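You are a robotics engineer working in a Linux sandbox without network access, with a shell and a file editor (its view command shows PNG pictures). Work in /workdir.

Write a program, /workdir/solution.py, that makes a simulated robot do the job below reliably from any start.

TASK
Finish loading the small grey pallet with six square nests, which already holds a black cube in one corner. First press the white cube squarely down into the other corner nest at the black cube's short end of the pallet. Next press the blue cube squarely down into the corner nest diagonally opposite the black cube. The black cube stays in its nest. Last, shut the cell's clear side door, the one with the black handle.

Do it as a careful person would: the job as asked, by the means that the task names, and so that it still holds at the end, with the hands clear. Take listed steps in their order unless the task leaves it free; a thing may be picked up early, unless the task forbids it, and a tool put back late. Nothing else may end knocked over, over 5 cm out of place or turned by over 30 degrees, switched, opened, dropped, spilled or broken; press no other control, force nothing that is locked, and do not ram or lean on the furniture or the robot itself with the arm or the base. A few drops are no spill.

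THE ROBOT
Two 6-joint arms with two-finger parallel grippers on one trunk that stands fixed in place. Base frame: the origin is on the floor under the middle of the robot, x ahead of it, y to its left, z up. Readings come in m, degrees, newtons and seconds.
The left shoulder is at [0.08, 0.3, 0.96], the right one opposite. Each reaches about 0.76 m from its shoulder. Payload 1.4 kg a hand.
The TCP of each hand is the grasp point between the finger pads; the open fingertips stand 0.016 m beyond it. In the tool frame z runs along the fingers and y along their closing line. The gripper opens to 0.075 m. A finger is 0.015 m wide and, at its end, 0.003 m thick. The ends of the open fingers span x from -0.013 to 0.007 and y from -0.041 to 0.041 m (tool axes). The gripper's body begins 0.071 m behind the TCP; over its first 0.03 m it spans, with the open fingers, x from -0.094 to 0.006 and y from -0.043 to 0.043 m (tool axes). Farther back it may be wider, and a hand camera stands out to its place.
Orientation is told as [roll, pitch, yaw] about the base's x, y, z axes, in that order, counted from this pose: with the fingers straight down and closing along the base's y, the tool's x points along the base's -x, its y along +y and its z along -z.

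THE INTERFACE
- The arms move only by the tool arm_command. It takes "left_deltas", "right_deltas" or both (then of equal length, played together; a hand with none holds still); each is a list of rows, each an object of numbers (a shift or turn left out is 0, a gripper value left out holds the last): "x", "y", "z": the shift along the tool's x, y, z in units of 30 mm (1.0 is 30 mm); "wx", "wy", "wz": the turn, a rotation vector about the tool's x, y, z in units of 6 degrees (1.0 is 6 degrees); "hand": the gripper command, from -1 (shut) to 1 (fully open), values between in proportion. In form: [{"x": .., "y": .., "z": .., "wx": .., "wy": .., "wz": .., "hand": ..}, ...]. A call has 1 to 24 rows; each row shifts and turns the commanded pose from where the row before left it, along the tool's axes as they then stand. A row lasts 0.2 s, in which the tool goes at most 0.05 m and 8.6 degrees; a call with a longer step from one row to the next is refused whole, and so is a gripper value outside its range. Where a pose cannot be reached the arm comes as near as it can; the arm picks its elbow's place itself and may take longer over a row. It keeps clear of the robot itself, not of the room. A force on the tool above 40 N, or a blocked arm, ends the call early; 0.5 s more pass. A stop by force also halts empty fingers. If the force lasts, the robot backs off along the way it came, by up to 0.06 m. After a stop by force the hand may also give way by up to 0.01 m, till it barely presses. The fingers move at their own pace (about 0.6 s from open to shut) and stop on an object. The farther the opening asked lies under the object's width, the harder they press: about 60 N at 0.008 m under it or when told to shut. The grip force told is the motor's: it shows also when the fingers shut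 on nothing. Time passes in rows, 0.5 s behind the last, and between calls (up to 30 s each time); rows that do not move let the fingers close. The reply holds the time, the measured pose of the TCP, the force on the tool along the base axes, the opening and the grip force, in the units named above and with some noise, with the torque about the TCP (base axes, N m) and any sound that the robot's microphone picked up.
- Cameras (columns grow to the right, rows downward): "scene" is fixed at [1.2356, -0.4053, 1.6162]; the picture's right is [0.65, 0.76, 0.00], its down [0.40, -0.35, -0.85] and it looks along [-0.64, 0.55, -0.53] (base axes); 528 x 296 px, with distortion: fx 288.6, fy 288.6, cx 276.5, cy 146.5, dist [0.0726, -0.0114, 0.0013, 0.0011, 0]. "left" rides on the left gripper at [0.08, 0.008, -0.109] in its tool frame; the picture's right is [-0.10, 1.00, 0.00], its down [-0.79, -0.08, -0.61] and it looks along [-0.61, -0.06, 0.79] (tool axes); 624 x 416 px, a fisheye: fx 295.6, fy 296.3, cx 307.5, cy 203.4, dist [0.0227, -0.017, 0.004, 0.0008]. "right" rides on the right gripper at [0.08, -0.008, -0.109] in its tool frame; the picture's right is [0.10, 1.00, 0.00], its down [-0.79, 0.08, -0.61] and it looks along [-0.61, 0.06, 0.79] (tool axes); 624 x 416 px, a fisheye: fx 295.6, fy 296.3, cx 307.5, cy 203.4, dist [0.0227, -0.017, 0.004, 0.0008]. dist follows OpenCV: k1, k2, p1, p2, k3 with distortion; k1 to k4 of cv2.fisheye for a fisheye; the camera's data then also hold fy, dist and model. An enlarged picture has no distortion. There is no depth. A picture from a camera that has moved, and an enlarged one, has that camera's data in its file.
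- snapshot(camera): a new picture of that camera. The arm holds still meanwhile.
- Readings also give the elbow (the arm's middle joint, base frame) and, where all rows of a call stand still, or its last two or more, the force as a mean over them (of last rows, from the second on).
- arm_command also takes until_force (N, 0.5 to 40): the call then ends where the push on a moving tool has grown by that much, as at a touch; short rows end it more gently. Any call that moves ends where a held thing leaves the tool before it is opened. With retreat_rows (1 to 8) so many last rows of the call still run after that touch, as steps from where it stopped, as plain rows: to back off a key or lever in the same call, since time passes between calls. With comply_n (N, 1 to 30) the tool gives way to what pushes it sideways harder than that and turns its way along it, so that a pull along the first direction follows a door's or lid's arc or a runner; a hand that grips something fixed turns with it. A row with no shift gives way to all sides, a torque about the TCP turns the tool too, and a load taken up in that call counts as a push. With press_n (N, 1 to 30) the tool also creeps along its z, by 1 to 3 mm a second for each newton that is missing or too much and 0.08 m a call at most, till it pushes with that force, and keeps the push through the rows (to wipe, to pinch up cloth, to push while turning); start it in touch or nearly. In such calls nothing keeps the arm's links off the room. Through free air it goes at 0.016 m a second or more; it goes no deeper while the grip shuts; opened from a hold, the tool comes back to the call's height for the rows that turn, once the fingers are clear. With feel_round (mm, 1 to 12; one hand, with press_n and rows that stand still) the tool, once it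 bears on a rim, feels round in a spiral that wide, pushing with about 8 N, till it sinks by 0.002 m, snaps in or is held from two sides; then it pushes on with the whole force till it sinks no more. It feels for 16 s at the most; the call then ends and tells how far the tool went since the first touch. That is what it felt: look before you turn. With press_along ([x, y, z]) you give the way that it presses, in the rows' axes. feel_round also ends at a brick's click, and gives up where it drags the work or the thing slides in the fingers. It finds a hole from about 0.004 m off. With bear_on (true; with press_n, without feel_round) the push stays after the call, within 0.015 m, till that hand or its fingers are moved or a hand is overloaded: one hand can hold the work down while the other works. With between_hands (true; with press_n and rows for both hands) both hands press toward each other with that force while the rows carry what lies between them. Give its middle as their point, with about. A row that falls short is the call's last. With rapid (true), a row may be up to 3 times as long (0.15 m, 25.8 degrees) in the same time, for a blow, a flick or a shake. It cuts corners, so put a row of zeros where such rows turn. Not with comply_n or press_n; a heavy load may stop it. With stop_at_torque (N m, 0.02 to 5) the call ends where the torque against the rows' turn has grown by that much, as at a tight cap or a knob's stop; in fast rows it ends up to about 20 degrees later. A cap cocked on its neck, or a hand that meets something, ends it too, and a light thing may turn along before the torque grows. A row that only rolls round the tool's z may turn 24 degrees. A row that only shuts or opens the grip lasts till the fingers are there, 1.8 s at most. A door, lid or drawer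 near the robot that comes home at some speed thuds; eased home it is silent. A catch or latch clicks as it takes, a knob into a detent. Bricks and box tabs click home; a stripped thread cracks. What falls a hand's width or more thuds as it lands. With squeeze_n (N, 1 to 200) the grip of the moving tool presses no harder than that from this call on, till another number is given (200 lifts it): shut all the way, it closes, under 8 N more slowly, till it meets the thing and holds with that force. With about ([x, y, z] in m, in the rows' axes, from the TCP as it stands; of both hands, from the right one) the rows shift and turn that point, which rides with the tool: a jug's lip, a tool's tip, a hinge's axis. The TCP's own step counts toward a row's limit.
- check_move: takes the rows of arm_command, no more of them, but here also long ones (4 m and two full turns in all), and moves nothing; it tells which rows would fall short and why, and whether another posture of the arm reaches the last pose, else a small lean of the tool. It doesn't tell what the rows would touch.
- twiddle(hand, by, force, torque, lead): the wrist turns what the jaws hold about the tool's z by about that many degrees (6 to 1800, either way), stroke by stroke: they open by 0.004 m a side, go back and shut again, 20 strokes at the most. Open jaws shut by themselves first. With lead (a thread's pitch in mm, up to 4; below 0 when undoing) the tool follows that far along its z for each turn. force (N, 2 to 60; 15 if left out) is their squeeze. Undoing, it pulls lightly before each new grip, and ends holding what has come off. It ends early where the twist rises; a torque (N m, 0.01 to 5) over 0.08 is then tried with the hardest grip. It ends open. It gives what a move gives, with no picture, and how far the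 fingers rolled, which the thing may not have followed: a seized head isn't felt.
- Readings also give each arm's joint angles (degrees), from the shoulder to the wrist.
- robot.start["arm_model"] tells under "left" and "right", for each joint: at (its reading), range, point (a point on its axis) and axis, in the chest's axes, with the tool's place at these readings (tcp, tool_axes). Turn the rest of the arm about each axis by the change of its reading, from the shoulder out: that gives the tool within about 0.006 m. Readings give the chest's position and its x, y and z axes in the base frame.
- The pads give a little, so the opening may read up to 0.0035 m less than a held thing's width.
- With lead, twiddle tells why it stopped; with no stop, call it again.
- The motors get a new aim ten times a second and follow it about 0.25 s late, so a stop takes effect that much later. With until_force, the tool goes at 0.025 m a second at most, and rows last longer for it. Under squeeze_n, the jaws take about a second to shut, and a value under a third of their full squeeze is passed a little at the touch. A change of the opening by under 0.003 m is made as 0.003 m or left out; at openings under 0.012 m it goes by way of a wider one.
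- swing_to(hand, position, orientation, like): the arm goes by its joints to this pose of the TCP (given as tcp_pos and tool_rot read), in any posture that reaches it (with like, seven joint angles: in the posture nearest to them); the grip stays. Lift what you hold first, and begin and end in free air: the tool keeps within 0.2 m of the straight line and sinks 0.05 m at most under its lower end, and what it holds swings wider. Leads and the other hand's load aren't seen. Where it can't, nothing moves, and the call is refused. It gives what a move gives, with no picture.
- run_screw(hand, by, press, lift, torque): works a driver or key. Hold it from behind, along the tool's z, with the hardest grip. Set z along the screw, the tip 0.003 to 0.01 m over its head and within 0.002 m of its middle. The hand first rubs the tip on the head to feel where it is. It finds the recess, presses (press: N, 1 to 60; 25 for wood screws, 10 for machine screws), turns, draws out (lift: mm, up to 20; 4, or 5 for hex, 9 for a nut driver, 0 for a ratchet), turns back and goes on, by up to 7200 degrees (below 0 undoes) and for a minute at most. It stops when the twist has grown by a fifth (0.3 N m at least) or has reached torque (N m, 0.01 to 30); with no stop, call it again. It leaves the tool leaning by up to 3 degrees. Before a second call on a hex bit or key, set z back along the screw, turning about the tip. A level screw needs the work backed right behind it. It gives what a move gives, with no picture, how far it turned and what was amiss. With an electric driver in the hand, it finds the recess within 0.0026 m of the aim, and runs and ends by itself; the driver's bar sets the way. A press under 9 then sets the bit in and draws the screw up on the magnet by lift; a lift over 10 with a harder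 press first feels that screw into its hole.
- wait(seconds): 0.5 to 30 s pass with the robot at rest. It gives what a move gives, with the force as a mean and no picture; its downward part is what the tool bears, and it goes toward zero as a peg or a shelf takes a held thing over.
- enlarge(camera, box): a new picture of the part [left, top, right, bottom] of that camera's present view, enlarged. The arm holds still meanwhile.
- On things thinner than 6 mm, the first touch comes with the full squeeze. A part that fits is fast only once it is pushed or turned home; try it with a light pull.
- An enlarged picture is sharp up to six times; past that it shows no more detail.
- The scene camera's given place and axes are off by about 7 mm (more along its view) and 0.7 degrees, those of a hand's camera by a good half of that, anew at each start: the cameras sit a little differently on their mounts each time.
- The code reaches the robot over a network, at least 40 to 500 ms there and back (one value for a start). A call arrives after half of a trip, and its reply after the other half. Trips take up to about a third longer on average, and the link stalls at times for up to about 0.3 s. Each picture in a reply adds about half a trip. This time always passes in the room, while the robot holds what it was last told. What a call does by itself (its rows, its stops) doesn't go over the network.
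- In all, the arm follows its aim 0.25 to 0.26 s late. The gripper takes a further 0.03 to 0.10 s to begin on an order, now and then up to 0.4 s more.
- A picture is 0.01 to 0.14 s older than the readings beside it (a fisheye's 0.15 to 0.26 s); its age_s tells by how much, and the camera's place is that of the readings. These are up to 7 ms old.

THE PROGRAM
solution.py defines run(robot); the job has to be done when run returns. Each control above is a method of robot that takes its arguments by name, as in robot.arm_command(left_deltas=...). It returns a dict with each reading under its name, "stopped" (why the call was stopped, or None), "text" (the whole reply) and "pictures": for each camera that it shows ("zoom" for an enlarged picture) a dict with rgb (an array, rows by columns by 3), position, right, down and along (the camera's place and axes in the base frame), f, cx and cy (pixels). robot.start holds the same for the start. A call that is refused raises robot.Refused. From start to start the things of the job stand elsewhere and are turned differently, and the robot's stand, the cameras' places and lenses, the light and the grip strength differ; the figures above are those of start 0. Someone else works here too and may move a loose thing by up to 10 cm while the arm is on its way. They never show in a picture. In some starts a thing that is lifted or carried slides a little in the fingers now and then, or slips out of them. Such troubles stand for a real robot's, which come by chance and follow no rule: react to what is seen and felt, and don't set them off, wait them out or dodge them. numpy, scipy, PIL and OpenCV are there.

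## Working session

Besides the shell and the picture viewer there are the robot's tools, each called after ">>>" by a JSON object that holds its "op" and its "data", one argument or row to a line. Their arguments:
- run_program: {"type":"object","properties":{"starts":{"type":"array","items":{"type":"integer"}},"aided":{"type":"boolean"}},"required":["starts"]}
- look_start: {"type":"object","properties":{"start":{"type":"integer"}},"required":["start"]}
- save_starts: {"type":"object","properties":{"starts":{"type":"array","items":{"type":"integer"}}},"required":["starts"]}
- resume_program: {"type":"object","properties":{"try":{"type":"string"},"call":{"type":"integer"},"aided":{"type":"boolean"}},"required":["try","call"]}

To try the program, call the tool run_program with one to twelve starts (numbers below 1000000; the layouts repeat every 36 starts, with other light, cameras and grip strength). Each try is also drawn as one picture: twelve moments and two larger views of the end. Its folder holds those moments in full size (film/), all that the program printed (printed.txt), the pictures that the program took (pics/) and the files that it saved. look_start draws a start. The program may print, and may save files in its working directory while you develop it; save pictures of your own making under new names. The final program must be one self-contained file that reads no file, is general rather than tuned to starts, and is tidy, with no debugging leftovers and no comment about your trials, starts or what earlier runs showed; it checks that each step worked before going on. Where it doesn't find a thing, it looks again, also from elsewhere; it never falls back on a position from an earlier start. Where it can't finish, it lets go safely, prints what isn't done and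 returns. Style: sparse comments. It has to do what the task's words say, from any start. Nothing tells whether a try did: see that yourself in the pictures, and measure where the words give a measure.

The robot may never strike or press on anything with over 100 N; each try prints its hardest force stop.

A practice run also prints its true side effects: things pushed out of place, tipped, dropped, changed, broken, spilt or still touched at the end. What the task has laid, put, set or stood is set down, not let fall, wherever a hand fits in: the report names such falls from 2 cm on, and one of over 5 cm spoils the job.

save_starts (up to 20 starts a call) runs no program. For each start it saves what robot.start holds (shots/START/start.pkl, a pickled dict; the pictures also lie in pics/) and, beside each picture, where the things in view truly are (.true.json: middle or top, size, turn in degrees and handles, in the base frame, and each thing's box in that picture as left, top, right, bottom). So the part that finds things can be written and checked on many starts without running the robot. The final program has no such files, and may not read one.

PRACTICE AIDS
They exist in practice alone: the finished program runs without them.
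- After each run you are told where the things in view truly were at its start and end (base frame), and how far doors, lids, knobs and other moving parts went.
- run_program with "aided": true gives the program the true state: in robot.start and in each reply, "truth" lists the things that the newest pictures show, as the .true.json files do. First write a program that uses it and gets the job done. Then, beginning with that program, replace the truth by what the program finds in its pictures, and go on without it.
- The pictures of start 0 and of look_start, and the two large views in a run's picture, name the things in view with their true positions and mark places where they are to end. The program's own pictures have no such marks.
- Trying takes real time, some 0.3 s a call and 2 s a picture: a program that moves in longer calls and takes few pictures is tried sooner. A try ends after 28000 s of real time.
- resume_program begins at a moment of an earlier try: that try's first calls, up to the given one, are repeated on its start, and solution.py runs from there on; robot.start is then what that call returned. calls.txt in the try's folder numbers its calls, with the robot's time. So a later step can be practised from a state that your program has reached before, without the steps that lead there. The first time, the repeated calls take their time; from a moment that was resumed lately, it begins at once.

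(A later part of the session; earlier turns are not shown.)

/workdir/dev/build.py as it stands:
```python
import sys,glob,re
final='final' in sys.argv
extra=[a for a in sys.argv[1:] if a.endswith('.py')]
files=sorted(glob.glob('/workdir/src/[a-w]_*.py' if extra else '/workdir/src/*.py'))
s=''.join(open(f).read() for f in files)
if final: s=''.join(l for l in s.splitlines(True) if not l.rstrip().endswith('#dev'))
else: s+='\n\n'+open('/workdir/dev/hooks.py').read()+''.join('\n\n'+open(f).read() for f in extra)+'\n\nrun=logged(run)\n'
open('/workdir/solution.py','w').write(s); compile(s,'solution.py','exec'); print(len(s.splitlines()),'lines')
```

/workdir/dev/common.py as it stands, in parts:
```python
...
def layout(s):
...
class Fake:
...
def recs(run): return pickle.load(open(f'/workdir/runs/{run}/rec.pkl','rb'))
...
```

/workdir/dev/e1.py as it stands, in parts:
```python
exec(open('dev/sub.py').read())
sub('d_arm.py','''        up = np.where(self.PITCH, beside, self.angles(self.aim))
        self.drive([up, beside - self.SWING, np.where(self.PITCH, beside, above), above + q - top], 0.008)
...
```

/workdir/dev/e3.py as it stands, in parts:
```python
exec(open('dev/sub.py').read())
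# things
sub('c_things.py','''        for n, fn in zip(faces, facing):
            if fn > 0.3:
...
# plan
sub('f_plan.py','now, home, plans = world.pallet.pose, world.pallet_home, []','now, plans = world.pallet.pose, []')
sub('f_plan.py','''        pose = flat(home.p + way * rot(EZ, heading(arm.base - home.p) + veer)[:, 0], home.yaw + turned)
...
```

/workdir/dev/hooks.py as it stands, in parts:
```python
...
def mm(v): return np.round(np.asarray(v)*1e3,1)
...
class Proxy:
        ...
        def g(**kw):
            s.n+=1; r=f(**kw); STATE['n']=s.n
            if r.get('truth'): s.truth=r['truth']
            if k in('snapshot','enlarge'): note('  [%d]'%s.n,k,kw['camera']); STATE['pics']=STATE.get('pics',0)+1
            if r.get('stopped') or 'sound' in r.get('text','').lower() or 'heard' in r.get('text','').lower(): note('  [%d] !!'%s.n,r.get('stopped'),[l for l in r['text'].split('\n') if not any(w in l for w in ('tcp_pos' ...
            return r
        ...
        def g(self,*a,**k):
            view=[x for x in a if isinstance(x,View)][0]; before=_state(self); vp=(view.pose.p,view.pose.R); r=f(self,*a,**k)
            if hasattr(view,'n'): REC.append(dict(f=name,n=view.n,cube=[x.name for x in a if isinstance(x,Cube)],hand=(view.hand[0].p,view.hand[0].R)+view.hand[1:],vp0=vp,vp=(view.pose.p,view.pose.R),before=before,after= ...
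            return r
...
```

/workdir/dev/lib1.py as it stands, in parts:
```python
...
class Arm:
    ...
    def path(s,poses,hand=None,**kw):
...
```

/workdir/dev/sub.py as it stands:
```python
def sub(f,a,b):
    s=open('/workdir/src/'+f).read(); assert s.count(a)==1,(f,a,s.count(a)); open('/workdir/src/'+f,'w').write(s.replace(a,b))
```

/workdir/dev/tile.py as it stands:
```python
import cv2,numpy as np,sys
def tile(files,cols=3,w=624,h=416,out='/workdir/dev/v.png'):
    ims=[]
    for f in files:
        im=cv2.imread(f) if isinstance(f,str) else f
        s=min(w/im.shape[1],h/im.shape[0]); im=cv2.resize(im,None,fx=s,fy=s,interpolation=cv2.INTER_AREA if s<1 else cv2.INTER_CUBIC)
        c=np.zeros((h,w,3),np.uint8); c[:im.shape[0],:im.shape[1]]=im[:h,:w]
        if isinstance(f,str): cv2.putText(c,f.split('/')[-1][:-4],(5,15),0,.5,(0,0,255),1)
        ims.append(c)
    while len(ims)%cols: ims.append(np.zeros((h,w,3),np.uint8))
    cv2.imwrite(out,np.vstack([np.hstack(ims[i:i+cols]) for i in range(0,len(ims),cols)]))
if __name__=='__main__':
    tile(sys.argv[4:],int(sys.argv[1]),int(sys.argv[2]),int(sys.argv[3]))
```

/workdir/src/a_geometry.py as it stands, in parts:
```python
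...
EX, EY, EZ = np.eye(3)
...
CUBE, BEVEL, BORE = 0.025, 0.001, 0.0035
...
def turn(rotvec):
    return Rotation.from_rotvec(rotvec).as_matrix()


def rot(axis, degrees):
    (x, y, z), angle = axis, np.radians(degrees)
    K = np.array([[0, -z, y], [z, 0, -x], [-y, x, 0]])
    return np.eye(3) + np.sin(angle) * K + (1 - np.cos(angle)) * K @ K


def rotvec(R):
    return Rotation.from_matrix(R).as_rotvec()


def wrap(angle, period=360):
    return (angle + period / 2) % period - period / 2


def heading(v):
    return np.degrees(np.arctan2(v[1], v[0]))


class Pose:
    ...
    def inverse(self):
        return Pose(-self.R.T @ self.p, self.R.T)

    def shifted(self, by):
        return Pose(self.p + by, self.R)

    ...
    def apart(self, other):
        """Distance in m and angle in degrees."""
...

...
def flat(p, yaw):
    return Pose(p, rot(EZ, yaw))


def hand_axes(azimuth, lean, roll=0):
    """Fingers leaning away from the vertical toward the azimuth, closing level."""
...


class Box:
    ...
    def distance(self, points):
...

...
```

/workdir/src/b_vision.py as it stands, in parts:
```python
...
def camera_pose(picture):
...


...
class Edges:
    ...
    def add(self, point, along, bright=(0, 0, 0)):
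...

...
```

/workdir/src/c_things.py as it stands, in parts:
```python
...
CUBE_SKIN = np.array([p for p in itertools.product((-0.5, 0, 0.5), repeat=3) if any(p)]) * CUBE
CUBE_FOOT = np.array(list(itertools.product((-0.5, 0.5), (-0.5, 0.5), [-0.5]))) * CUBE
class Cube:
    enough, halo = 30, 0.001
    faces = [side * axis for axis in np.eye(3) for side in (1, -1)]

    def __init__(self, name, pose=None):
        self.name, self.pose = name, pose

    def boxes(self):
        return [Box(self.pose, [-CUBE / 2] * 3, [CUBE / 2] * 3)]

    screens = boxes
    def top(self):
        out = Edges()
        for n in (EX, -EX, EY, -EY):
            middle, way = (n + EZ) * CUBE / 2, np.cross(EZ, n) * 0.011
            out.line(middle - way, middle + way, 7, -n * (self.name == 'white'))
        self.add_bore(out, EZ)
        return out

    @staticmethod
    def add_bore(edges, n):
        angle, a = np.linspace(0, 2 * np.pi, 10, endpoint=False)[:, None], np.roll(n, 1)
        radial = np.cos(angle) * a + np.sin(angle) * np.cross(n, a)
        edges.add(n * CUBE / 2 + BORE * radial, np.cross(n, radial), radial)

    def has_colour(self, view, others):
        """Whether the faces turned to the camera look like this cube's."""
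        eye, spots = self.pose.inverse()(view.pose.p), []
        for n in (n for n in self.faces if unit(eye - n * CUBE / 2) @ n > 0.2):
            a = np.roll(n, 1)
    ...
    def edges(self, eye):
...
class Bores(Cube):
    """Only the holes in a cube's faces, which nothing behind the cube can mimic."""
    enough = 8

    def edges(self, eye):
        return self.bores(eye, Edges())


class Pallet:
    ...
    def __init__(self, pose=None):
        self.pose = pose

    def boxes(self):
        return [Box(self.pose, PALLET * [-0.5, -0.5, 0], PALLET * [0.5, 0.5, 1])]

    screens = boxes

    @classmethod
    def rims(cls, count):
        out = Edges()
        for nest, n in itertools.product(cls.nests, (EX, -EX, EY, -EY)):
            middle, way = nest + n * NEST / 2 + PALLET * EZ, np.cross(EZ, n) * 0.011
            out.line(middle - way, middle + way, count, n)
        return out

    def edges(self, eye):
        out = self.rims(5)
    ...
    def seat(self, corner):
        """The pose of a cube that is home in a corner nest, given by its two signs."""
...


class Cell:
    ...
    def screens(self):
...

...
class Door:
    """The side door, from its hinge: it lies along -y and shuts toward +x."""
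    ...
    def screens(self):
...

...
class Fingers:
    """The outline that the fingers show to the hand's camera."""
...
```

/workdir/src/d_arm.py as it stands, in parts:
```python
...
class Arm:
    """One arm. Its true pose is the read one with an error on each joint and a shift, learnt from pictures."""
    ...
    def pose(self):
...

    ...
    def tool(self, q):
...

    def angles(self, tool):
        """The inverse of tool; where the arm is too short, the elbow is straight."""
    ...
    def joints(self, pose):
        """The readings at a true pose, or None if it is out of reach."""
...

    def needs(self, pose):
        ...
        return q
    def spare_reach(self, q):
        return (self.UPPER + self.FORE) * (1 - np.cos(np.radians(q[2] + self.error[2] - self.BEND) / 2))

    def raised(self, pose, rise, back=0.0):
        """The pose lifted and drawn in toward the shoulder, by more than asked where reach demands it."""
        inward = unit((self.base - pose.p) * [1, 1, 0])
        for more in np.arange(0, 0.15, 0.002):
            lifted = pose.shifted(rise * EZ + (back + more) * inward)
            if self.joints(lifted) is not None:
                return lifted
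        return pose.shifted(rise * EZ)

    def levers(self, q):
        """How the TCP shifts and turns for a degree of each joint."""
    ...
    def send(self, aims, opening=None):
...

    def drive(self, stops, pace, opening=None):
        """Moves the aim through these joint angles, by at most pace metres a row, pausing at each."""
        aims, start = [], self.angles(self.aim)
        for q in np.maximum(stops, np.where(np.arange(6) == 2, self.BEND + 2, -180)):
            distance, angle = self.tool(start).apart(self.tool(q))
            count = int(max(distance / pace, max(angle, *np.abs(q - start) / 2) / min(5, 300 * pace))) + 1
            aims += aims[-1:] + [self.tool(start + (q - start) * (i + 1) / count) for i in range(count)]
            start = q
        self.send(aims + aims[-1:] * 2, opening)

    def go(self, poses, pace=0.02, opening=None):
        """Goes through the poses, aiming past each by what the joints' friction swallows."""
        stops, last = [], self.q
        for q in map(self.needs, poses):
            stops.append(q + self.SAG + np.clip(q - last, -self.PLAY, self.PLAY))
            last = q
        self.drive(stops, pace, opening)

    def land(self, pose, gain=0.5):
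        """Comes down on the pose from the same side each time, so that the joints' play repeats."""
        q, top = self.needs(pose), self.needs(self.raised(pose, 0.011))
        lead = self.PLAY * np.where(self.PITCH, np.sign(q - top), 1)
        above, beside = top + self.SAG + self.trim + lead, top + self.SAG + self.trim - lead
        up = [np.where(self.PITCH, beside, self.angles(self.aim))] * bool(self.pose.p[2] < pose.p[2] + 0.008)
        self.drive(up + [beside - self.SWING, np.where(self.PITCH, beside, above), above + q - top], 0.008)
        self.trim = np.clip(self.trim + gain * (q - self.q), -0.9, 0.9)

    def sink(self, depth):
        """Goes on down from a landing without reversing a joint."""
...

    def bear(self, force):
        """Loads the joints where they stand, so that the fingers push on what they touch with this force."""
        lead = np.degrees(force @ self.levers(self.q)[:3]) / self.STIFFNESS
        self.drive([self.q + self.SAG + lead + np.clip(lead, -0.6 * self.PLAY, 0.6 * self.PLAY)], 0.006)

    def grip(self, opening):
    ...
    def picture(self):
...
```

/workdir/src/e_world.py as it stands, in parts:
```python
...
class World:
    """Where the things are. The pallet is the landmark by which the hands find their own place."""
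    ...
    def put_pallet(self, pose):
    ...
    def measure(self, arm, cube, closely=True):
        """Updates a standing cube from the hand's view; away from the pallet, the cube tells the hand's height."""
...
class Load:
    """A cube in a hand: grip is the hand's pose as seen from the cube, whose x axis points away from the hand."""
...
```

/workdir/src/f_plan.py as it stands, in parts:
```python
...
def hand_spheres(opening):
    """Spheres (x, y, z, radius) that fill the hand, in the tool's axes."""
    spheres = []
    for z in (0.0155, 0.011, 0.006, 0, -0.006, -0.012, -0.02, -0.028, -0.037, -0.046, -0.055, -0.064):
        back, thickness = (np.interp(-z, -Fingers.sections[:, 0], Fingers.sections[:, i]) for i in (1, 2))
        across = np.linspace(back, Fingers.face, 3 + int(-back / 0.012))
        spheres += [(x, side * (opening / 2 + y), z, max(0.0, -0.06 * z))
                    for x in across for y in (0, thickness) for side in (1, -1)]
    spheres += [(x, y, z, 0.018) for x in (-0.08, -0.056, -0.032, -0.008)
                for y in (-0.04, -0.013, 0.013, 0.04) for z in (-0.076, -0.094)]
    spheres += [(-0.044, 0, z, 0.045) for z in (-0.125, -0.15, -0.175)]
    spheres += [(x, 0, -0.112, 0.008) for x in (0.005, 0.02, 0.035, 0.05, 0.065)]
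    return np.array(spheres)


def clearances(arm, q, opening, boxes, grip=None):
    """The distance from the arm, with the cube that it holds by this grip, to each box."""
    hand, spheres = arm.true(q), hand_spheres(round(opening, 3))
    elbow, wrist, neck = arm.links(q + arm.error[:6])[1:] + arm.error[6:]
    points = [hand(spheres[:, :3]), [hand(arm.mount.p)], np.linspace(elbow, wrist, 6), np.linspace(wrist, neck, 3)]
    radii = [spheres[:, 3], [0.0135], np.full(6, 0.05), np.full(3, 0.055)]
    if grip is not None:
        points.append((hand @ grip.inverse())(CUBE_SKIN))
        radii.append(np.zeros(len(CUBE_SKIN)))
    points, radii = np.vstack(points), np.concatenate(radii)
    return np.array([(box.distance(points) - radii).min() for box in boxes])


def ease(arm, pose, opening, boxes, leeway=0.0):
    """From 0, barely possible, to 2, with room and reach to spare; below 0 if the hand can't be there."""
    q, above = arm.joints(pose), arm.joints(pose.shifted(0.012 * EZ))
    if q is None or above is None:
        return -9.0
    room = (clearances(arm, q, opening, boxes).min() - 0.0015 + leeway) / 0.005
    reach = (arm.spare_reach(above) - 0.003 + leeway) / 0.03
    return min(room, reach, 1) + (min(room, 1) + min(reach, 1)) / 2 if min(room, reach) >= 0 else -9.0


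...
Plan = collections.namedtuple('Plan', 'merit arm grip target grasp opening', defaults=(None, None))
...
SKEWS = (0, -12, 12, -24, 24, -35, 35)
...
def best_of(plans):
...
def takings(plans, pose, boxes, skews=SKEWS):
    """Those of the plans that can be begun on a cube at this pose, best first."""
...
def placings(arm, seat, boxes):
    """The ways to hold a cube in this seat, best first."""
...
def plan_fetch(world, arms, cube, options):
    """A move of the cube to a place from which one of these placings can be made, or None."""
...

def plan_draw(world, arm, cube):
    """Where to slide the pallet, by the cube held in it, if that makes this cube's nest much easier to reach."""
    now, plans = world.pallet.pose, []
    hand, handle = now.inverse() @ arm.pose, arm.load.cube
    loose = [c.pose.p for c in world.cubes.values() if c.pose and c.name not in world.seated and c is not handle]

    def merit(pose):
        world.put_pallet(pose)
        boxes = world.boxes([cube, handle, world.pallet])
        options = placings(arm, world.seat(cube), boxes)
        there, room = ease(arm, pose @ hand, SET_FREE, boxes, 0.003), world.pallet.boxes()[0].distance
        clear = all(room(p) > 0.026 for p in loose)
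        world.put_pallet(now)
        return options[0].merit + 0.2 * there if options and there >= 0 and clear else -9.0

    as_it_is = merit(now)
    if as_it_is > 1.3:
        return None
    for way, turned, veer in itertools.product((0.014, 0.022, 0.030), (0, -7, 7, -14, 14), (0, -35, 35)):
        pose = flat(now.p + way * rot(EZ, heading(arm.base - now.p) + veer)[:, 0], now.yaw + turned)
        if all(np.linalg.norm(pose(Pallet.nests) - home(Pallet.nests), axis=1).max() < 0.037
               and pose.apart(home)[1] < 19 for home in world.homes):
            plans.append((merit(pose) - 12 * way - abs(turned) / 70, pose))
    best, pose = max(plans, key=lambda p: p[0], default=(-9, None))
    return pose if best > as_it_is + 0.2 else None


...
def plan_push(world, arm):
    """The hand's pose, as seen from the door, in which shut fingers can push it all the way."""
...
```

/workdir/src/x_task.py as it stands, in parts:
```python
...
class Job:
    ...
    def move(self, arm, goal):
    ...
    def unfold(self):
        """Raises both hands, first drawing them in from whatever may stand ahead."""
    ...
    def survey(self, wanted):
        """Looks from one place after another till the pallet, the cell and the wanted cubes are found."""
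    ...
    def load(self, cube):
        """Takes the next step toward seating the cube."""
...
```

```bash
cd /workdir; ls runs | tr '\n' ' '; cat > dev/t20.py <<'E'
exec(open('/workdir/dev/common.py').read())
from scipy.optimize import least_squares
np.set_printoptions(precision=1,suppress=True,linewidth=220)
def pairs(run,side='right'):
    s=int(run.split('start')[1]); L=layout(s); A=Arm(Fake(s),side); out=[]; T=None
    files=sorted(f for f in glob.glob(f'/workdir/runs/{run}/pics/*.png') if '/000_' not in f)
    for r in recs(run):
        if r['f']!='lock' or not r['r']: continue
        pal=Pose(*r['after']['pallet']); pal=flat(pal.p,L['pal'].yaw+wrap(pal.yaw-L['pal'].yaw,180))
        if T is None: pal0=pal; T=L['pal']@pal.inverse()
        if pal.apart(pal0)[0]>1e-5: break
        if r['hand'][3]!=side: continue
        H=T@Pose(*r['vp'])@Pose(*r['hand'][:2]); pic=json.load(open(files[r['n']-1][:-4]+'.json'))
        read=camera_pose(pic)@A.mount.inverse(); out.append((A.angles(read),H))
    return A,out
def model(A,q,x,use):
    dq=x[:6]*use[0]; tool=Pose(x[6:9]*1e-3*use[1],turn(np.radians(x[9:12])*use[1]))
    return (A.tool(q+dq+np.eye(6)[0]*x[15])@tool).shifted(x[12:15]*1e-3*use[2])
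if __name__=='__main__':
  for run in sorted(sum([[os.path.basename(p) for p in glob.glob('/workdir/runs/%s*'%a)] for a in sys.argv[1:]],[])):
    A,P=pairs(run); 
    if len(P)<8: continue
    print(run,len(P))
    for name,use in (('joint',(1,0,1)),('tool',(0,1,1)),('both',(1,1,1))):
        def res(x):
            r=[]
            for q,H in P: M=model(A,q,x,use); r+=[*((M.p-H.p)*1e3/.5),*(np.degrees(rotvec(M.R@H.R.T))/.2)]
            return np.concatenate([r,x/np.array([3]*6+[15]*3+[5]*3+[10]*3+[1])])
        f=least_squares(res,np.zeros(16)); r=f.fun[:-16].reshape(-1,6); x=f.x
        print('  %-5s rms %.2f mm %.2f deg'%(name,.5*np.sqrt((r[:,:3]**2).sum(1).mean()),.2*np.sqrt((r[:,3:]**2).sum(1).mean())),'dq',x[:6],'tool',x[6:12],'shift',x[12:16])
E
python3 dev/t20.py 019 020 021 022 024
```

```text
002_start1 004_start0 005_start0 006_start0 007_start0 008_start0 008_start16 008_start18 008_start2 008_start25 008_start28 009_start20 010_start20 011_start20 012_start20 013_start20 014_start20 015_start20 016_start20 017_start13 017_start18 017_start2 017_start20 018_start20 019_start20 020_start13 021_start1 021_start16 021_start25 022_start1 022_start22 022_start25 022_start28 022_start8 022_start9 023_start20 024_start7 020_start13 22
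  joint rms 1.55 mm 0.20 deg dq [-0.7 -0.2  0.7 -0.7  1.5 -0.7] tool [ 0.  0. -0. -0. -0.  0.] shift [-5.4 -1.9  3.7 -0.1]
  tool  rms 1.21 mm 0.16 deg dq [0. 0. 0. 0. 0. 0.] tool [-0.3  3.9 -5.8 -1.1 -0.7 -0.6] shift [-0.4 -1.6 -1.  -0.5]
  both  rms 0.94 mm 0.18 deg dq [-0.5 -0.7  0.6 -0.4  1.4 -0.1] tool [ 0.4  1.9 -7.8  0.   0.2 -0.4] shift [ 1.8 -1.8 -6.3 -0.1]
021_start1 23
  joint rms 3.75 mm 0.35 deg dq [-0.1  4.  -5.7 -2.4  0.3 -6. ] tool [ 0. -0. -0.  0. -0.  0.] shift [-34.5  -0.7   9.2  -0. ]
  tool  rms 5.81 mm 2.30 deg dq [0. 0. 0. 0. 0. 0.] tool [ 4.8  3.9 -4.6  2.1 -3.5 -4.9] shift [  3.9 -26.3  11.5   2.5]
  both  rms 3.67 mm 0.33 deg dq [-0.5  4.6 -6.8 -2.   0.2 -1.8] tool [-5.1 -4.1 -1.8 -0.5 -0.  -4.6] shift [-39.    4.4   4.8  -0.1]
021_start16 25
  joint rms 2.04 mm 0.25 deg dq [-1.5 -0.2  1.  -1.   3.3  0.9] tool [ 0. -0. -0.  0. -0.  0.] shift [-9.5 -0.9  1.2 -0.2]
  tool  rms 1.78 mm 0.26 deg dq [0. 0. 0. 0. 0. 0.] tool [-0.4 10.8 -4.9 -3.4 -0.8  0.8] shift [-6.7  3.1 -3.3 -1.8]
  both  rms 1.68 mm 0.26 deg dq [-1.6  0.1  0.3 -1.7  1.4  0.4] tool [ 5.7  7.9 -3.2 -2.2  0.7  0.5] shift [-8.3  1.9  0.7 -0.2]
021_start25 18
  joint rms 1.54 mm 0.19 deg dq [ 0.2  1.1 -0.8  3.  -1.   3.9] tool [-0.  0. -0. -0. -0.  0.] shift [ 5.3 -5.2  3.1  0. ]
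  tool  rms 2.30 mm 0.55 deg dq [0. 0. 0. 0. 0. 0.] tool [12.7  4.5 -4.2  0.7  3.1  5.5] shift [ 11.2 -10.1  -2.5   1. ]
  both  rms 1.31 mm 0.19 deg dq [ 0.2  1.  -0.4  3.2 -1.1  1. ] tool [ 1.9  0.8 -1.4  0.1 -0.6  2.7] shift [ 7.8 -2.1  6.5  0. ]
022_start1 18
  joint rms 0.86 mm 0.15 deg dq [-0.2  1.2 -2.  -3.4  0.3 -6.1] tool [ 0.  0.  0. -0. -0.  0.] shift [-25.4   0.8   4.1  -0. ]
  tool  rms 1.23 mm 1.96 deg dq [0. 0. 0. 0. 0. 0.] tool [ -1.7  -2.1 -12.8   1.   -3.4  -7.2] shift [0.7 2.5 3.2 0.1]
  both  rms 0.40 mm 0.15 deg dq [-0.4  0.  -0.4 -3.8  0.3 -1.7] tool [-0.2 -3.7 -4.5 -0.1  0.  -4.5] shift [-19.2   5.9  -0.6  -0. ]
022_start22 16
  joint rms 1.85 mm 0.29 deg dq [-1.2  0.3  0.3  1.9  2.3  0.4] tool [-0.  0. -0.  0. -0. -0.] shift [ 1.1 -1.1  2.7 -0.1]
  tool  rms 1.69 mm 0.34 deg dq [0. 0. 0. 0. 0. 0.] tool [ 10.3   2.8 -11.3  -2.1   1.8   1.6] shift [ 7.8  1.6 -5.9 -0.4]
  both  rms 1.43 mm 0.21 deg dq [-0.9 -0.  -1.1  3.9  0.8  0.4] tool [ 0.4 10.4 -7.7 -1.1 -0.6  0.2] shift [13.4 -3.3 -9.8 -0.1]
022_start25 9
  joint rms 1.48 mm 0.19 deg dq [ 0.1  0.4  0.6  2.3 -0.9  3.8] tool [ 0. -0. -0. -0.  0.  0.] shift [ 7.1 -3.5  4.2  0. ]
  tool  rms 1.79 mm 0.47 deg dq [0. 0. 0. 0. 0. 0.] tool [18.1  9.8 -3.3  1.2  3.2  5.6] shift [ 18.7 -17.    2.5   1.4]
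  both  rms 1.10 mm 0.15 deg dq [ 0.3  0.1  0.8  2.9 -2.   1. ] tool [ 0.2 -0.2 -5.6 -0.8 -0.8  2.8] shift [10.5  2.4  1.4  0. ]
022_start28 8
  joint rms 0.48 mm 0.08 deg dq [-1.2 -1.4 -0.8 -0.6  0.5  1.4] tool [ 0.  0.  0. -0.  0.  0.] shift [-11.2   9.4  -6.4  -0.1]
  tool  rms 0.38 mm 0.08 deg dq [0. 0. 0. 0. 0. 0.] tool [-11.1   1.1  -9.8   0.5  -2.8   2. ] shift [-11.2   1.3  -4.5  -0.3]
  both  rms 0.35 mm 0.08 deg dq [-0.6 -0.8  0.7  0.5  0.8  0.4] tool [-12.   -0.   -8.3   1.2  -3.1   1.2] shift [-8.1  3.4 -4.9 -0.1]
022_start8 8
  joint rms 0.88 mm 0.16 deg dq [ 0.3  0.6  0.9  1.2  0.5 -1.1] tool [-0. -0. -0.  0.  0.  0.] shift [ 3.9 -5.5  6.4  0. ]
  tool  rms 0.62 mm 0.14 deg dq [0. 0. 0. 0. 0. 0.] tool [22.   0.4 -5.1 -0.9  2.6 -1.3] shift [16.   4.7  2.8 -0. ]
  both  rms 0.59 mm 0.14 deg dq [-0.1  1.8 -0.3 -0.6 -0.2 -0.3] tool [ 19.5   2.5 -11.9  -1.1   1.8  -1.1] shift [12.2  3.2  6.2 -0. ]
```

```bash
cd /workdir; cat > dev/x6.py <<'E'
def run(robot):
    J=Job(robot); W=J.world; A=J.right; J.unfold(); J.survey(list(W.cubes.values())); C=W.cell.pose
    B=W.cubes['blue']
    for roll,lean,over in ((90,65,.007),(-90,60,.007),(90,55,.007)):
        A.grip(0); az=heading(B.pose.p-A.base); R=hand_axes(az,lean,roll); out=rot(EZ,az)[:,0]
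        corners=np.array([(x,y,Fingers.tip) for x in (Fingers.face,-.009) for y in (-.0028,.0028)]); h=corners@R[2]
        tip=corners[h<h.min()+.0005].mean(axis=0)
        def at():
            far=(B.pose(CUBE_FOOT)-B.pose.p)@out
            return Pose(B.pose.p+(CUBE/2-over*np.tan(np.radians(80-lean)))*EZ+(far.max()+over)*out-R@tip,R)
        s0=B.pose
        J.move(A,A.raised(at(),.04,.02)); W.measure(A,B,False); p0=B.pose
        for i in range(2):
            A.land(at().shifted(.010*EZ))
            try: W.measure(A,B,False)
            except Trouble: B.pose=p0; print('unseen')
            print('hover',mm(A.pose.p-at().p),'e',A.q[2].round())
        P=at(); p0=B.pose
        A.sink(A.pose.p[2]-P.p[2]+.002); print('down',mm(A.pose.p-P.p),A.force)
        last=A.q
        for d in (.008,.016,.024):
            q=A.needs(P.shifted(-d*out)); lead=np.degrees(np.array(-5*EZ-3*out)@A.levers(q)[:3])/A.STIFFNESS
            A.drive([q+A.SAG+lead+np.clip(q-last,-A.PLAY,A.PLAY)],.003); last=q
            print('  ',mm(A.pose.p-P.p),A.force)
        A.picture()
        A.go([A.raised(A.pose,.02),A.raised(A.pose,.04,.02)],.008)
        J.survey([B]); print('roll',roll,'lean',lean,'cube',mm(B.pose.p-s0.p),round(wrap(B.pose.yaw-s0.yaw,90),1))
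E
python3 dev/build.py src/x_task.py dev/x6.py
```

```text
1722 lines
```

>>> {"op": "run_program", "data": {
  "starts": [7]
}}

```text
start 7: the program ran to its end; ended at 128 s after 55 calls; force stops 0; side effects: none; picture: runs/025_start7/film.png
truly, at the start (base frame, m): cube middle [0.544, 0.011, 0.892], turned 122.0 degrees; pallet front left nest top [0.579, -0.111, 0.885], turned -45.0 degrees; cube middle [0.74, -0.264, 0.892], turned 170.0 degrees; pallet front right nest top [0.639, -0.17, 0.885], turned -45.0 degrees; clear guard door middle [0.797, 0.41, 1.258], turned to 12.0 degrees (shut 0.0, open 95.0); cube pallet middle [0.624, -0.126, 0.886], turned -45.0 degrees; cube middle [0.609, -0.081, 0.897], turned -45.0 degrees; pen middle [0.569, -0.074, 0.615], turned -49.0 degrees; pen drawer middle [0.698, -0.177, 0.64], slid to 0.0 (shut 0.0, open 0.4); sticky notes middle [0.735, -0.24, 0.614], turned -40.0 degrees
truly, at the end (base frame, m): cube middle [0.544, 0.011, 0.892], turned 122.0 degrees; pallet front left nest top [0.579, -0.111, 0.885], turned -45.0 degrees; cube middle [0.668, -0.264, 0.892], turned 168.0 degrees; pallet front right nest top [0.639, -0.17, 0.885], turned -45.0 degrees; clear guard door middle [0.797, 0.41, 1.258], turned to 12.0 degrees (shut 0.0, open 95.0); cube middle [0.609, -0.081, 0.897], turned -45.0 degrees; cube pallet middle [0.624, -0.126, 0.886], turned -45.0 degrees; wavy contour stand middle [0.794, 0.011, 1.019], turned -90.0 degrees; wavy front clamp lever middle [0.795, -0.031, 0.894], turned to -0.0 degrees (shut 0.0, open 90.0); wavy rear clamp lever middle [0.795, 0.04, 0.894], turned to -0.0 degrees (shut 0.0, open 90.0); spiral contour stand middle [0.829, 0.117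, 1.029], turned -90.0 degrees; spiral front clamp lever middle [0.831, 0.075, 0.894], turned to -0.0 degrees (shut 0.0, open 90.0)
truly, parts that move: clear guard door turns from 0 (shut) to 95 (open) degrees: 12 at the start, 12 to 12 on the way, 12 at the end; pen drawer slides from 0 (shut) to 400 (open) mm: 0 at the start, 0 to 0 on the way, 0 at the end; wavy front clamp lever turns from 0 (shut) to 90 (open) degrees: -0 at the start, -0 to -0 on the way, -0 at the end; wavy rear clamp lever turns from 0 (shut) to 90 (open) degrees: -0 at the start, -0 to -0 on the way, -0 at the end; spiral front clamp lever turns from 0 (shut) to 90 (open) degrees: -0 at the start, -0 to -0 on the way, -0 at the end
hover [-0.8  1.6  9.2] e 63.0
hover [ 0.5 -1.4 11.9] e 63.0
down [ 1.5 -1.5  0.3] [ 1.  -1.2  1.3]
   [-6.  -1.4 -0.8] [7.1 0.2 2. ]
   [-14.   -2.1  -1. ] [ 7.  -0.9  2.2]
   [-21.6  -2.6  -1.1] [ 5.3 -0.8  2.9]
roll 90 lean 65 cube [-24.1   1.4   0. ] -2.1
hover [ 0.5 -3.6  8.1] e 68.0
hover [-0.7  0.5  9.7] e 69.0
down [0.5 0.1 0.8] [ 0.9 -0.1  1.5]
   [-4.8 -0.3 -0.6] [5.3 0.5 2.1]
   [-12.9  -1.3  -0.5] [6.3 1.1 2.1]
   [-20.9  -1.8  -0.7] [5.6 0.  1.1]
roll -90 lean 60 cube [-23.5  -2.8   0. ] -0.0
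hover [-1.6 -3.   7.8] e 73.0
hover [-0.7  0.8  7.2] e 72.0
down [-0.5  0.4  0.6] [ 1.1 -0.4  1.7]
   [-4.8 -1.5 -0.2] [ 5.6 -0.4  2.1]
   [-13.7  -0.8  -0.6] [6.2 0.6 1.9]
   [-22.2  -1.3  -0.8] [4.7 0.4 2.2]
roll 90 lean 55 cube [-24.4   0.9   0. ] 0.1
```

```bash
cd /workdir; cat > /tmp/e.py <<'E'
exec(open('dev/sub.py').read())
sub('c_things.py',"np.linspace(0, 2 * np.pi, 10, endpoint=False)","np.linspace(0, 2 * np.pi, count, endpoint=False)")
sub('c_things.py',"""    @staticmethod
    def add_bore(edges, n):
        angle, a = np.linspace(0, 2 * np.pi, count, endpoint=False)""","""    def add_bore(self, edges, n):
        angle, a = np.linspace(0, 2 * np.pi, self.bore_points, endpoint=False)""")
sub('c_things.py',"""    enough, halo = 30, 0.001
    faces""","""    enough, halo, bore_points = 30, 0.001, 10
    faces""")
sub('c_things.py',"""    enough = 8
""","""    enough, bore_points = 12, 18
""")
sub('d_arm.py',"""        return (self.UPPER + self.FORE) * (1 - np.cos(np.radians(q[2] + self.error[2] - self.BEND) / 2))""",
"""        return (self.UPPER + self.FORE) * (1 - np.cos(np.radians(q[2] + min(self.error[2], 0) - self.BEND) / 2))""")
sub('d_arm.py',"""            if self.joints(lifted) is not None:
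                return lifted""","""            q = self.joints(lifted)
            if q is not None and self.spare_reach(q) > 0.003:
                return lifted""")
sub('d_arm.py',"""        self.trim = np.clip(self.trim + gain * (q - self.q), -0.9, 0.9)""",
"""        if np.abs(q - self.q).max() < 2:
            self.trim = np.clip(self.trim + gain * (q - self.q), -0.9, 0.9)""")
sub('d_arm.py','''    def bear(self, force):
        """Loads the joints where they stand, so that the fingers push on what they touch with this force."""
        lead = np.degrees(force @ self.levers(self.q)[:3]) / self.STIFFNESS
''','''    def lead(self, force):
        """How far past its place each joint must aim to give this force."""
        return np.degrees(force @ self.levers(self.q)[:3]) / self.STIFFNESS

    def bear(self, force):
        """Loads the joints where they stand, so that the fingers push on what they touch with this force."""
        lead = self.lead(force)
''')
sub('d_arm.py','''    def go(self, poses, pace=0.02, opening=None):''','''    def go(self, poses, pace=0.02, force=np.zeros(3)):''')
sub('d_arm.py','''            stops.append(q + self.SAG + np.clip(q - last, -self.PLAY, self.PLAY))
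            last = q
        self.drive(stops, pace, opening)''','''            stops.append(q + self.SAG + np.clip(q - last, -self.PLAY, self.PLAY) + self.lead(force))
            last = q
        self.drive(stops, pace)''')
sub('d_arm.py','''    def drive(self, stops, pace, opening=None):''','''    def drive(self, stops, pace):''')
sub('d_arm.py','''        self.send(aims + aims[-1:] * 2, opening)''','''        self.send(aims + aims[-1:] * 2)''')
sub('f_plan.py',"for y in (-0.04, -0.013, 0.013, 0.04) for z","for y in (-0.03, -0.01, 0.01, 0.03) for z")
sub('f_plan.py',"[0.0135]","[0.0165]")
sub('f_plan.py',"arm.joints(pose.shifted(0.012 * EZ))","arm.joints(pose.shifted(0.02 * EZ))")
sub('f_plan.py',"(arm.spare_reach(above) - 0.003 + leeway) / 0.03","(arm.spare_reach(above) - 0.005 + leeway) / 0.03")
sub('f_plan.py','''def plan_draw(world''','''def hook(pose, azimuth, lean, roll):
    """The hand's pose with the back of a shut finger on the far top edge of a cube at this pose."""
    axes, outward, overhang = hand_axes(azimuth, lean, roll), rot(EZ, azimuth)[:, 0], 0.007
    far = ((pose(CUBE_FOOT) - pose.p) @ outward).max() + overhang
    height = CUBE / 2 - overhang * np.tan(np.radians(80 - lean))
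    tip = [-0.001, -0.0028 * np.sign(axes[2, 1]), Fingers.tip]
    return Pose(pose.p + far * outward + height * EZ - axes @ tip, axes)


def plan_rake(world, arm, cube, options):
    """A slide of the cube toward the arm, to a place from which one of these placings can be made, or None."""
    start, boxes, plans = cube.pose, world.boxes([cube]), []
    others = world.boxes([cube, world.cell]) + world.cell.screens()

    def room(pose):
        return min(box.distance(pose(CUBE_SKIN)).min() for box in others)

    for veer in (0, -12, 12, -24, 24, -36, 36):
        azimuth = heading(start.p - arm.base) + veer
        hooks = [hook(start, azimuth, lean, roll) for lean in (56, 61, 65) for roll in (90, -90)]
        merits = [ease(arm, hand, 0, boxes) for hand in hooks]
        for way in np.arange(0.01, 0.09, 0.01):
            slide = -way * rot(EZ, azimuth)[:, 0]
            target = start.shifted(slide)
            merits = [m if m < 0 else min(m, ease(arm, hand.shifted(slide), 0, boxes)) for m, hand in zip(merits, hooks)]
            if max(merits) < 0 or room(target) < min(0.008, room(start)) or world.cell.margin(target.p) < 0.028:
                break
            grasp = start.inverse() @ hooks[int(np.argmax(merits))]
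            cost = 0.4 + 5 * way + abs(veer) / 100 + 0.3 * (2 - max(merits))
            plans += [Plan(onward.merit - cost, arm, None, target, grasp, 0)
                      for onward in takings(options[:8], target, boxes, SKEWS[:3])[:1]]
    return best_of(plans)


def plan_draw(world''')
sub('c_things.py','''    @classmethod
    def outline(cls):''','''    def margin(self, point):
        """How far a point lies within the bench's edges."""
        x, y, _ = self.pose.inverse()(point)
        return min(x - self.LEFT, y - self.FRONT)

    @classmethod
    def outline(cls):''')
E
python3 /tmp/e.py
cat > dev/t14.py <<'E'
exec(open('/workdir/dev/common.py').read())
def world(s,dx=0):
    L=layout(s); r=Fake(s); W=World(r); W.pallet.pose=L["pal"]; W.homes=[L["pal"]]; W.cell.pose=L['cell']; W.door=Door(W.cell,12); W.corners={'black':(-1,1),'white':(-1,-1),'blue':(1,-1)}
    W.cubes['black'].pose=W.pallet.seat((-1,1)); W.cubes['white'].pose=L['white']; W.cubes['blue'].pose=L['blue']; W.seated={'black'}; arms=[Arm(r,'right'),Arm(r,'left')]
    for A in arms: A.error[6]=dx
    return W,arms
def desc(p,C):
    if p is None: return 'none'.ljust(26)
    H=C.pose@p.grasp; lean=np.degrees(np.arccos(-H.R[2,2]))
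    if p.grip is None: return 'RAKE m%.1f l%2.0f v%.0f %s e%.0f w%.0f'%(p.merit,lean,heading(H.R[:,2])-heading(C.pose.p-p.arm.base),'+-'[int(H.R[2,1]>0)],p.arm.joints(H)[2],mm(np.linalg.norm(p.target.p-C.pose.p)))
    return '%s m%.1f l%2.0f p%.0f k%.0f o%2.0f e%2.0f/%2.0f'%(p.arm.side[0],p.merit,lean,p.grip([0,0,.0158])[0]*1e3,abs(wrap(heading(p.grasp.R[:,1]),90)),p.opening*1e3,p.arm.joints(H)[2],p.arm.joints(p.target@p.grip)[2])
if __name__=='__main__':
  t=time.time()
  for s in ([int(a) for a in sys.argv[2:]] or range(36)):
    W,arms=world(s,float(sys.argv[1])); out='%2d'%s; plain=True
    for n in ('white','blue'):
        C=W.cubes[n]; opts=placings(arms[0],W.seat(C),W.boxes([C,W.pallet])); out+=' | %3.1f '%(opts[0].merit if opts else -9)
        for i in range(3):
            p=best_of(takings(opts,C.pose,W.boxes([C]))); m=p.merit if p else -9
            if not opts or m>opts[0].merit+1.5: break
            f=plan_rake(W,arms[0],C,opts)
            if not (f and f.merit>m): f=plan_fetch(W,arms,C,opts) if m<1 else None
            if not f: break
            out+='(%.1f) '%m+desc(f,C)+' > '; C.pose=f.target; plain=False
        out+=desc(p,C); plain&=m>2.6
        C.pose=p.target if p else W.seat(C)
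        if n=='white' and p:
            A=arms[0]; A.read=A.tool(A.joints(p.target@p.grip)); A.load=Load(C,A); g=plan_draw(W,A,W.cubes['blue']); A.load=None; W.seated.add(n)
            if g: out+=' DRAW %.0f %.0f'%(mm(g.apart(W.pallet.pose)[0]),wrap(g.yaw-W.pallet.pose.yaw)); W.put_pallet(g)
        W.seated.add(n)
    try: plan_push(W,arms[1])
    except Trouble: out+=' | NODOOR'; plain=False
    if not plain: print(out)
  print((time.time()-t)/36)
E
python3 dev/t14.py 0 > /tmp/a.txt & python3 dev/t14.py -0.024 > /tmp/b.txt; wait; cat /tmp/a.txt /tmp/b.txt
```

```text
 1 | 1.9 r m3.5 l55 p7 k0 o46 e76/75 DRAW 14 -14 | 1.8 (1.8) RAKE m2.8 l56 v12 + e61 w80 > r m3.7 l53 p7 k0 o46 e60/66
 2 | 2.0 r m4.0 l41 p7 k0 o46 e100/80 | 2.0 (2.9) RAKE m3.3 l56 v0 - e64 w60 > r m4.0 l45 p7 k0 o46 e63/64
 3 | 2.0 r m4.0 l45 p7 k0 o46 e61/70 | 1.7 (2.9) RAKE m3.2 l56 v0 - e65 w30 > r m3.7 l53 p7 k0 o46 e63/63
 7 | 2.0 r m4.0 l41 p7 k0 o46 e70/73 | 1.9 (2.2) RAKE m3.2 l61 v0 - e64 w60 > r m3.9 l48 p7 k0 o46 e61/63
 8 | 2.0 (-9.0) RAKE m2.5 l65 v-24 - e58 w80 > r m3.6 l53 p7 k0 o46 e58/77 | 1.6 (1.8) RAKE m3.0 l61 v-0 - e59 w40 > r m3.6 l55 p7 k0 o46 e62/59
 9 | 1.8 r m3.6 l53 p7 k0 o46 e59/66 DRAW 14 -14 | 1.7 (1.0) RAKE m3.0 l65 v-0 - e64 w70 > r m3.7 l53 p7 k0 o46 e61/62
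10 | 2.0 r m3.8 l51 p7 k0 o46 e62/92 | 2.0 (2.6) RAKE m3.2 l56 v0 - e64 w80 > r m4.0 l45 p7 k0 o46 e61/65
11 | 2.0 r m3.6 l55 p7 k0 o46 e65/84 | 1.6 (2.6) RAKE m2.9 l56 v0 - e66 w60 > r m3.6 l53 p7 k0 o46 e64/59
12 | 2.0 r m4.0 l45 p7 k0 o46 e66/65 | 1.6 (2.4) RAKE m3.0 l56 v0 - e60 w30 > r m3.6 l55 p7 k0 o46 e60/61
14 | 2.0 r m3.9 l48 p7 k0 o46 e66/72 | 1.7 (2.0) RAKE m2.9 l61 v0 - e66 w70 > r m3.7 l53 p7 k0 o46 e60/63
16 | 1.9 (-9.0) l m4.8 l48 p7 k35 o55 e67/71 > r m3.9 l48 p7 k0 o46 e72/64 | 1.7 (3.1) RAKE m3.2 l56 v0 - e66 w20 > r m3.7 l53 p7 k0 o46 e62/63
17 | 2.0 r m4.0 l41 p7 k0 o46 e99/61 | 1.5 (2.7) RAKE m2.7 l56 v0 - e69 w80 > r m3.5 l55 p7 k0 o46 e61/59
19 | 1.8 (3.1) RAKE m3.2 l56 v0 - e65 w30 > r m3.8 l51 p7 k0 o46 e63/62 DRAW 14 -14 | 1.7 (1.5) RAKE m2.7 l61 v12 + e66 w80 > r m3.6 l53 p7 k0 o46 e59/63
22 | 1.8 r m3.8 l51 p7 k0 o46 e66/61 DRAW 14 -7 | 1.7 (1.6) RAKE m3.0 l61 v0 - e60 w60 > r m3.7 l53 p7 k0 o46 e61/60
23 | 2.0 r m4.0 l45 p7 k0 o46 e65/74 | 1.9 (2.7) RAKE m3.2 l56 v0 - e64 w60 > r m3.9 l48 p7 k0 o46 e63/64
25 | 0.9 r m2.6 l53 p7 k0 o46 e74/45 DRAW 22 -14 | 1.0 (-9.0) RAKE m2.3 l65 v0 - e57 w40 > r m3.0 l57 p7 k0 o46 e60/57
26 | 1.0 (2.4) RAKE m2.4 l56 v-0 - e79 w40 > r m3.0 l57 p7 k0 o46 e67/56 DRAW 22 -14 | 0.8 (-9.0) RAKE m2.0 l61 v12 + e60 w70 > r m2.8 l57 p7 k0 o46 e77/53
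27 | 1.7 r m3.7 l51 p7 k0 o46 e70/59 DRAW 14 -14 | 1.7 (2.5) RAKE m3.1 l56 v0 - e61 w40 > r m3.7 l53 p7 k0 o46 e60/59
28 | 2.0 (-0.9) RAKE m2.9 l56 v0 - e69 w60 > r m4.0 l45 p7 k0 o46 e63/85 | 2.0 r m3.6 l48 p7 k12 o50 e59/72
29 | 2.0 r m3.9 l48 p7 k0 o46 e61/79 | 1.8 (2.0) RAKE m3.0 l61 v0 - e66 w80 > r m3.8 l51 p7 k0 o46 e64/62
31 | 1.9 r m3.8 l51 p7 k0 o46 e60/67 | 1.2 (2.2) RAKE m2.6 l56 v-0 - e63 w40 > r m3.2 l55 p7 k0 o46 e63/55
33 | 2.0 r m4.0 l45 p7 k0 o46 e67/62 | 1.5 (2.0) RAKE m2.6 l61 v0 - e65 w50 > r m3.2 l53 p7 k0 o46 e62/54
34 | 2.0 (2.4) RAKE m3.2 l61 v0 + e66 w30 > r m3.7 l53 p7 k0 o46 e60/88 | 1.9 (2.3) RAKE m3.2 l61 v-0 - e65 w60 > r m3.9 l48 p7 k0 o46 e63/65
1.793826957543691
 0 | 1.8 r m3.7 l53 p7 k0 o46 e62/66 DRAW 14 -14 | 1.7 (3.1) RAKE m3.2 l56 v0 - e70 w20 > r m3.7 l53 p7 k0 o46 e60/64
 1 | 1.7 r m3.5 l55 p7 k0 o46 e66/64 DRAW 22 -14 | 1.6 (-9.0) RAKE m2.4 l65 v12 + e61 w80 > r m3.3 l55 p7 k12 o50 e59/61
 2 | 2.0 r m4.0 l41 p7 k0 o46 e93/70 | 1.8 (1.8) RAKE m3.1 l61 v0 - e60 w50 > r m3.8 l51 p7 k0 o46 e59/63
 3 | 1.9 r m3.8 l51 p7 k0 o46 e63/71 | 1.1 (1.2) RAKE m2.2 l61 v12 + e63 w70 > r m3.1 l55 p7 k0 o46 e74/53
 6 | 2.0 r m4.0 l41 p7 k0 o46 e74/67 | 1.8 (2.6) RAKE m3.1 l56 v0 - e61 w40 > r m3.7 l51 p7 k0 o46 e59/65
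 7 | 2.0 r m4.0 l41 p7 k0 o46 e60/62 | 1.7 (-9.0) RAKE m3.0 l65 v0 + e57 w60 > r m3.7 l53 p7 k0 o46 e60/61
 8 | 1.8 (-9.0) RAKE m1.7 l65 v12 + e47 w80 > r m3.2 l53 p7 k24 o53 e60/66 DRAW 14 -14 | 1.8 (-9.0) RAKE m2.8 l65 v-0 + e50 w80 > r m3.8 l51 p7 k0 o46 e61/60
 9 | 1.4 (2.9) RAKE m2.9 l56 v0 - e70 w20 > r m3.4 l55 p7 k0 o46 e63/58 DRAW 22 -14 | 1.4 (-9.0) RAKE m2.2 l65 v12 + e54 w80 > r m3.2 l55 p7 k12 o50 e66/58
10 | 2.0 r m3.3 l53 p7 k12 o50 e58/87 | 1.8 (1.4) RAKE m3.0 l61 v0 - e59 w80 > r m3.8 l51 p7 k0 o46 e61/65
11 | 1.9 r m3.6 l51 p7 k12 o50 e60/68 DRAW 22 -14 | 1.9 (1.5) RAKE m2.9 l61 v0 - e61 w80 > r m3.7 l53 p7 k0 o46 e62/72
12 | 1.9 r m3.9 l48 p7 k0 o46 e62/60 DRAW 22 -14 | 1.9 (0.4) RAKE m3.0 l65 v0 - e60 w70 > r m3.8 l51 p7 k0 o46 e60/67
13 | 2.0 r m4.0 l41 p7 k0 o46 e72/67 | 1.8 (2.5) RAKE m3.2 l61 v0 - e66 w40 > r m3.8 l51 p7 k0 o46 e61/65
14 | 1.9 r m3.8 l51 p7 k0 o46 e62/68 | 1.1 (-9.0) RAKE m2.3 l65 v0 - e58 w80 > r m3.1 l57 p7 k0 o46 e59/58
16 | 1.8 (-9.0) l m4.5 l51 p7 k35 o55 e60/64 > r m3.8 l51 p7 k0 o46 e70/60 | 1.2 (1.9) RAKE m2.7 l61 v0 - e61 w30 > r m3.2 l55 p7 k0 o46 e59/55
17 | 1.9 r m3.9 l48 p7 k0 o46 e102/61 DRAW 14 -14 | 1.7 (1.9) RAKE m3.0 l61 v0 - e65 w70 > r m3.7 l53 p7 k0 o46 e62/61
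18 | 1.9 r m3.9 l48 p7 k0 o46 e86/61 DRAW 22 -14 | 1.9 (3.1) RAKE m3.3 l56 v-0 - e66 w40 > r m3.9 l48 p7 k0 o46 e61/62
19 | 1.4 (2.1) RAKE m2.9 l61 v0 - e62 w30 > r m3.4 l55 p7 k0 o46 e60/58 DRAW 22 -14 | 1.5 (-9.0) RAKE m2.2 l65 v12 + e59 w80 > r m3.1 l57 p7 k12 o50 e58/63
20 | 2.0 r m4.0 l45 p7 k0 o46 e61/75 | 1.8 (2.8) RAKE m3.2 l56 v-0 - e63 w30 > r m3.8 l51 p7 k0 o46 e60/65
21 | 2.0 r m4.0 l41 p7 k0 o46 e65/66 | 1.8 (3.1) RAKE m3.2 l56 v0 - e68 w30 > r m3.8 l51 p7 k0 o46 e63/63
22 | 1.4 r m3.2 l53 p7 k0 o46 e60/53 DRAW 30 -7 | 1.6 (-9.0) RAKE m2.5 l65 v0 + e51 w70 > r m3.4 l55 p7 k12 o50 e65/61
23 | 2.0 r m3.9 l48 p7 k0 o46 e62/70 | 1.7 (1.6) RAKE m3.0 l61 v0 - e59 w60 > r m3.7 l53 p7 k0 o46 e60/63
24 | 1.7 r m3.5 l55 p7 k0 o46 e58/67 DRAW 14 -14 | 1.7 (1.6) RAKE m3.0 l61 v0 - e60 w60 > r m3.7 l53 p7 k0 o46 e63/63
25 | -0.1 r m1.2 l57 p7 k35 o55 e69/37 DRAW 22 -14 | -0.0 (-9.0) RAKE m0.8 l65 v0 + e40 w70 > r m2.0 l57 p7 k0 o46 e63/39
26 | -0.1 (-0.9) RAKE m1.3 l56 v-0 - e69 w50 > r m1.9 l57 p7 k0 o46 e62/38 DRAW 22 -14 | -0.5 (-9.0) RAKE m0.6 l65 v12 + e52 w60 > r m1.5 l57 p-1 k0 o46 e65/40
27 | 1.2 r m3.2 l55 p7 k0 o46 e68/54 DRAW 22 -14 | 1.2 (0.6) RAKE m2.5 l65 v0 - e62 w60 > r m3.2 l55 p7 k0 o46 e62/54
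28 | 2.0 (-9.0) RAKE m2.8 l56 v0 - e58 w60 > r m3.9 l48 p7 k0 o46 e60/81 | 1.9 r m3.3 l51 p7 k24 o53 e61/67
29 | 2.0 r m3.6 l53 p7 k0 o46 e59/78 | 1.3 (-9.0) RAKE m2.1 l65 v0 - e59 w80 > r m2.9 l55 p7 k12 o50 e57/56
31 | 1.7 (3.2) RAKE m3.2 l56 v0 - e68 w20 > r m3.7 l53 p7 k0 o46 e64/60 DRAW 14 -14 | 1.7 (1.1) RAKE m3.0 l61 v-0 + e58 w70 > r m3.7 l53 p7 k0 o46 e62/60
32 | 2.0 r m4.0 l45 p7 k0 o46 e88/67 | 1.6 (2.7) RAKE m2.9 l56 v0 - e64 w50 > r m3.6 l55 p7 k0 o46 e64/62
33 | 1.8 r m3.8 l51 p7 k0 o46 e70/63 DRAW 14 -14 | 1.8 (-9.0) RAKE m3.0 l65 v-0 - e58 w80 > r m3.8 l51 p7 k0 o46 e61/60
34 | 2.0 (-9.0) RAKE m2.9 l65 v0 + e62 w80 > r m3.7 l45 p3 k0 o46 e60/66 | 1.8 (-9.0) RAKE m3.0 l65 v0 + e58 w70 > r m3.8 l51 p7 k0 o46 e63/60
2.2422839072015552
```

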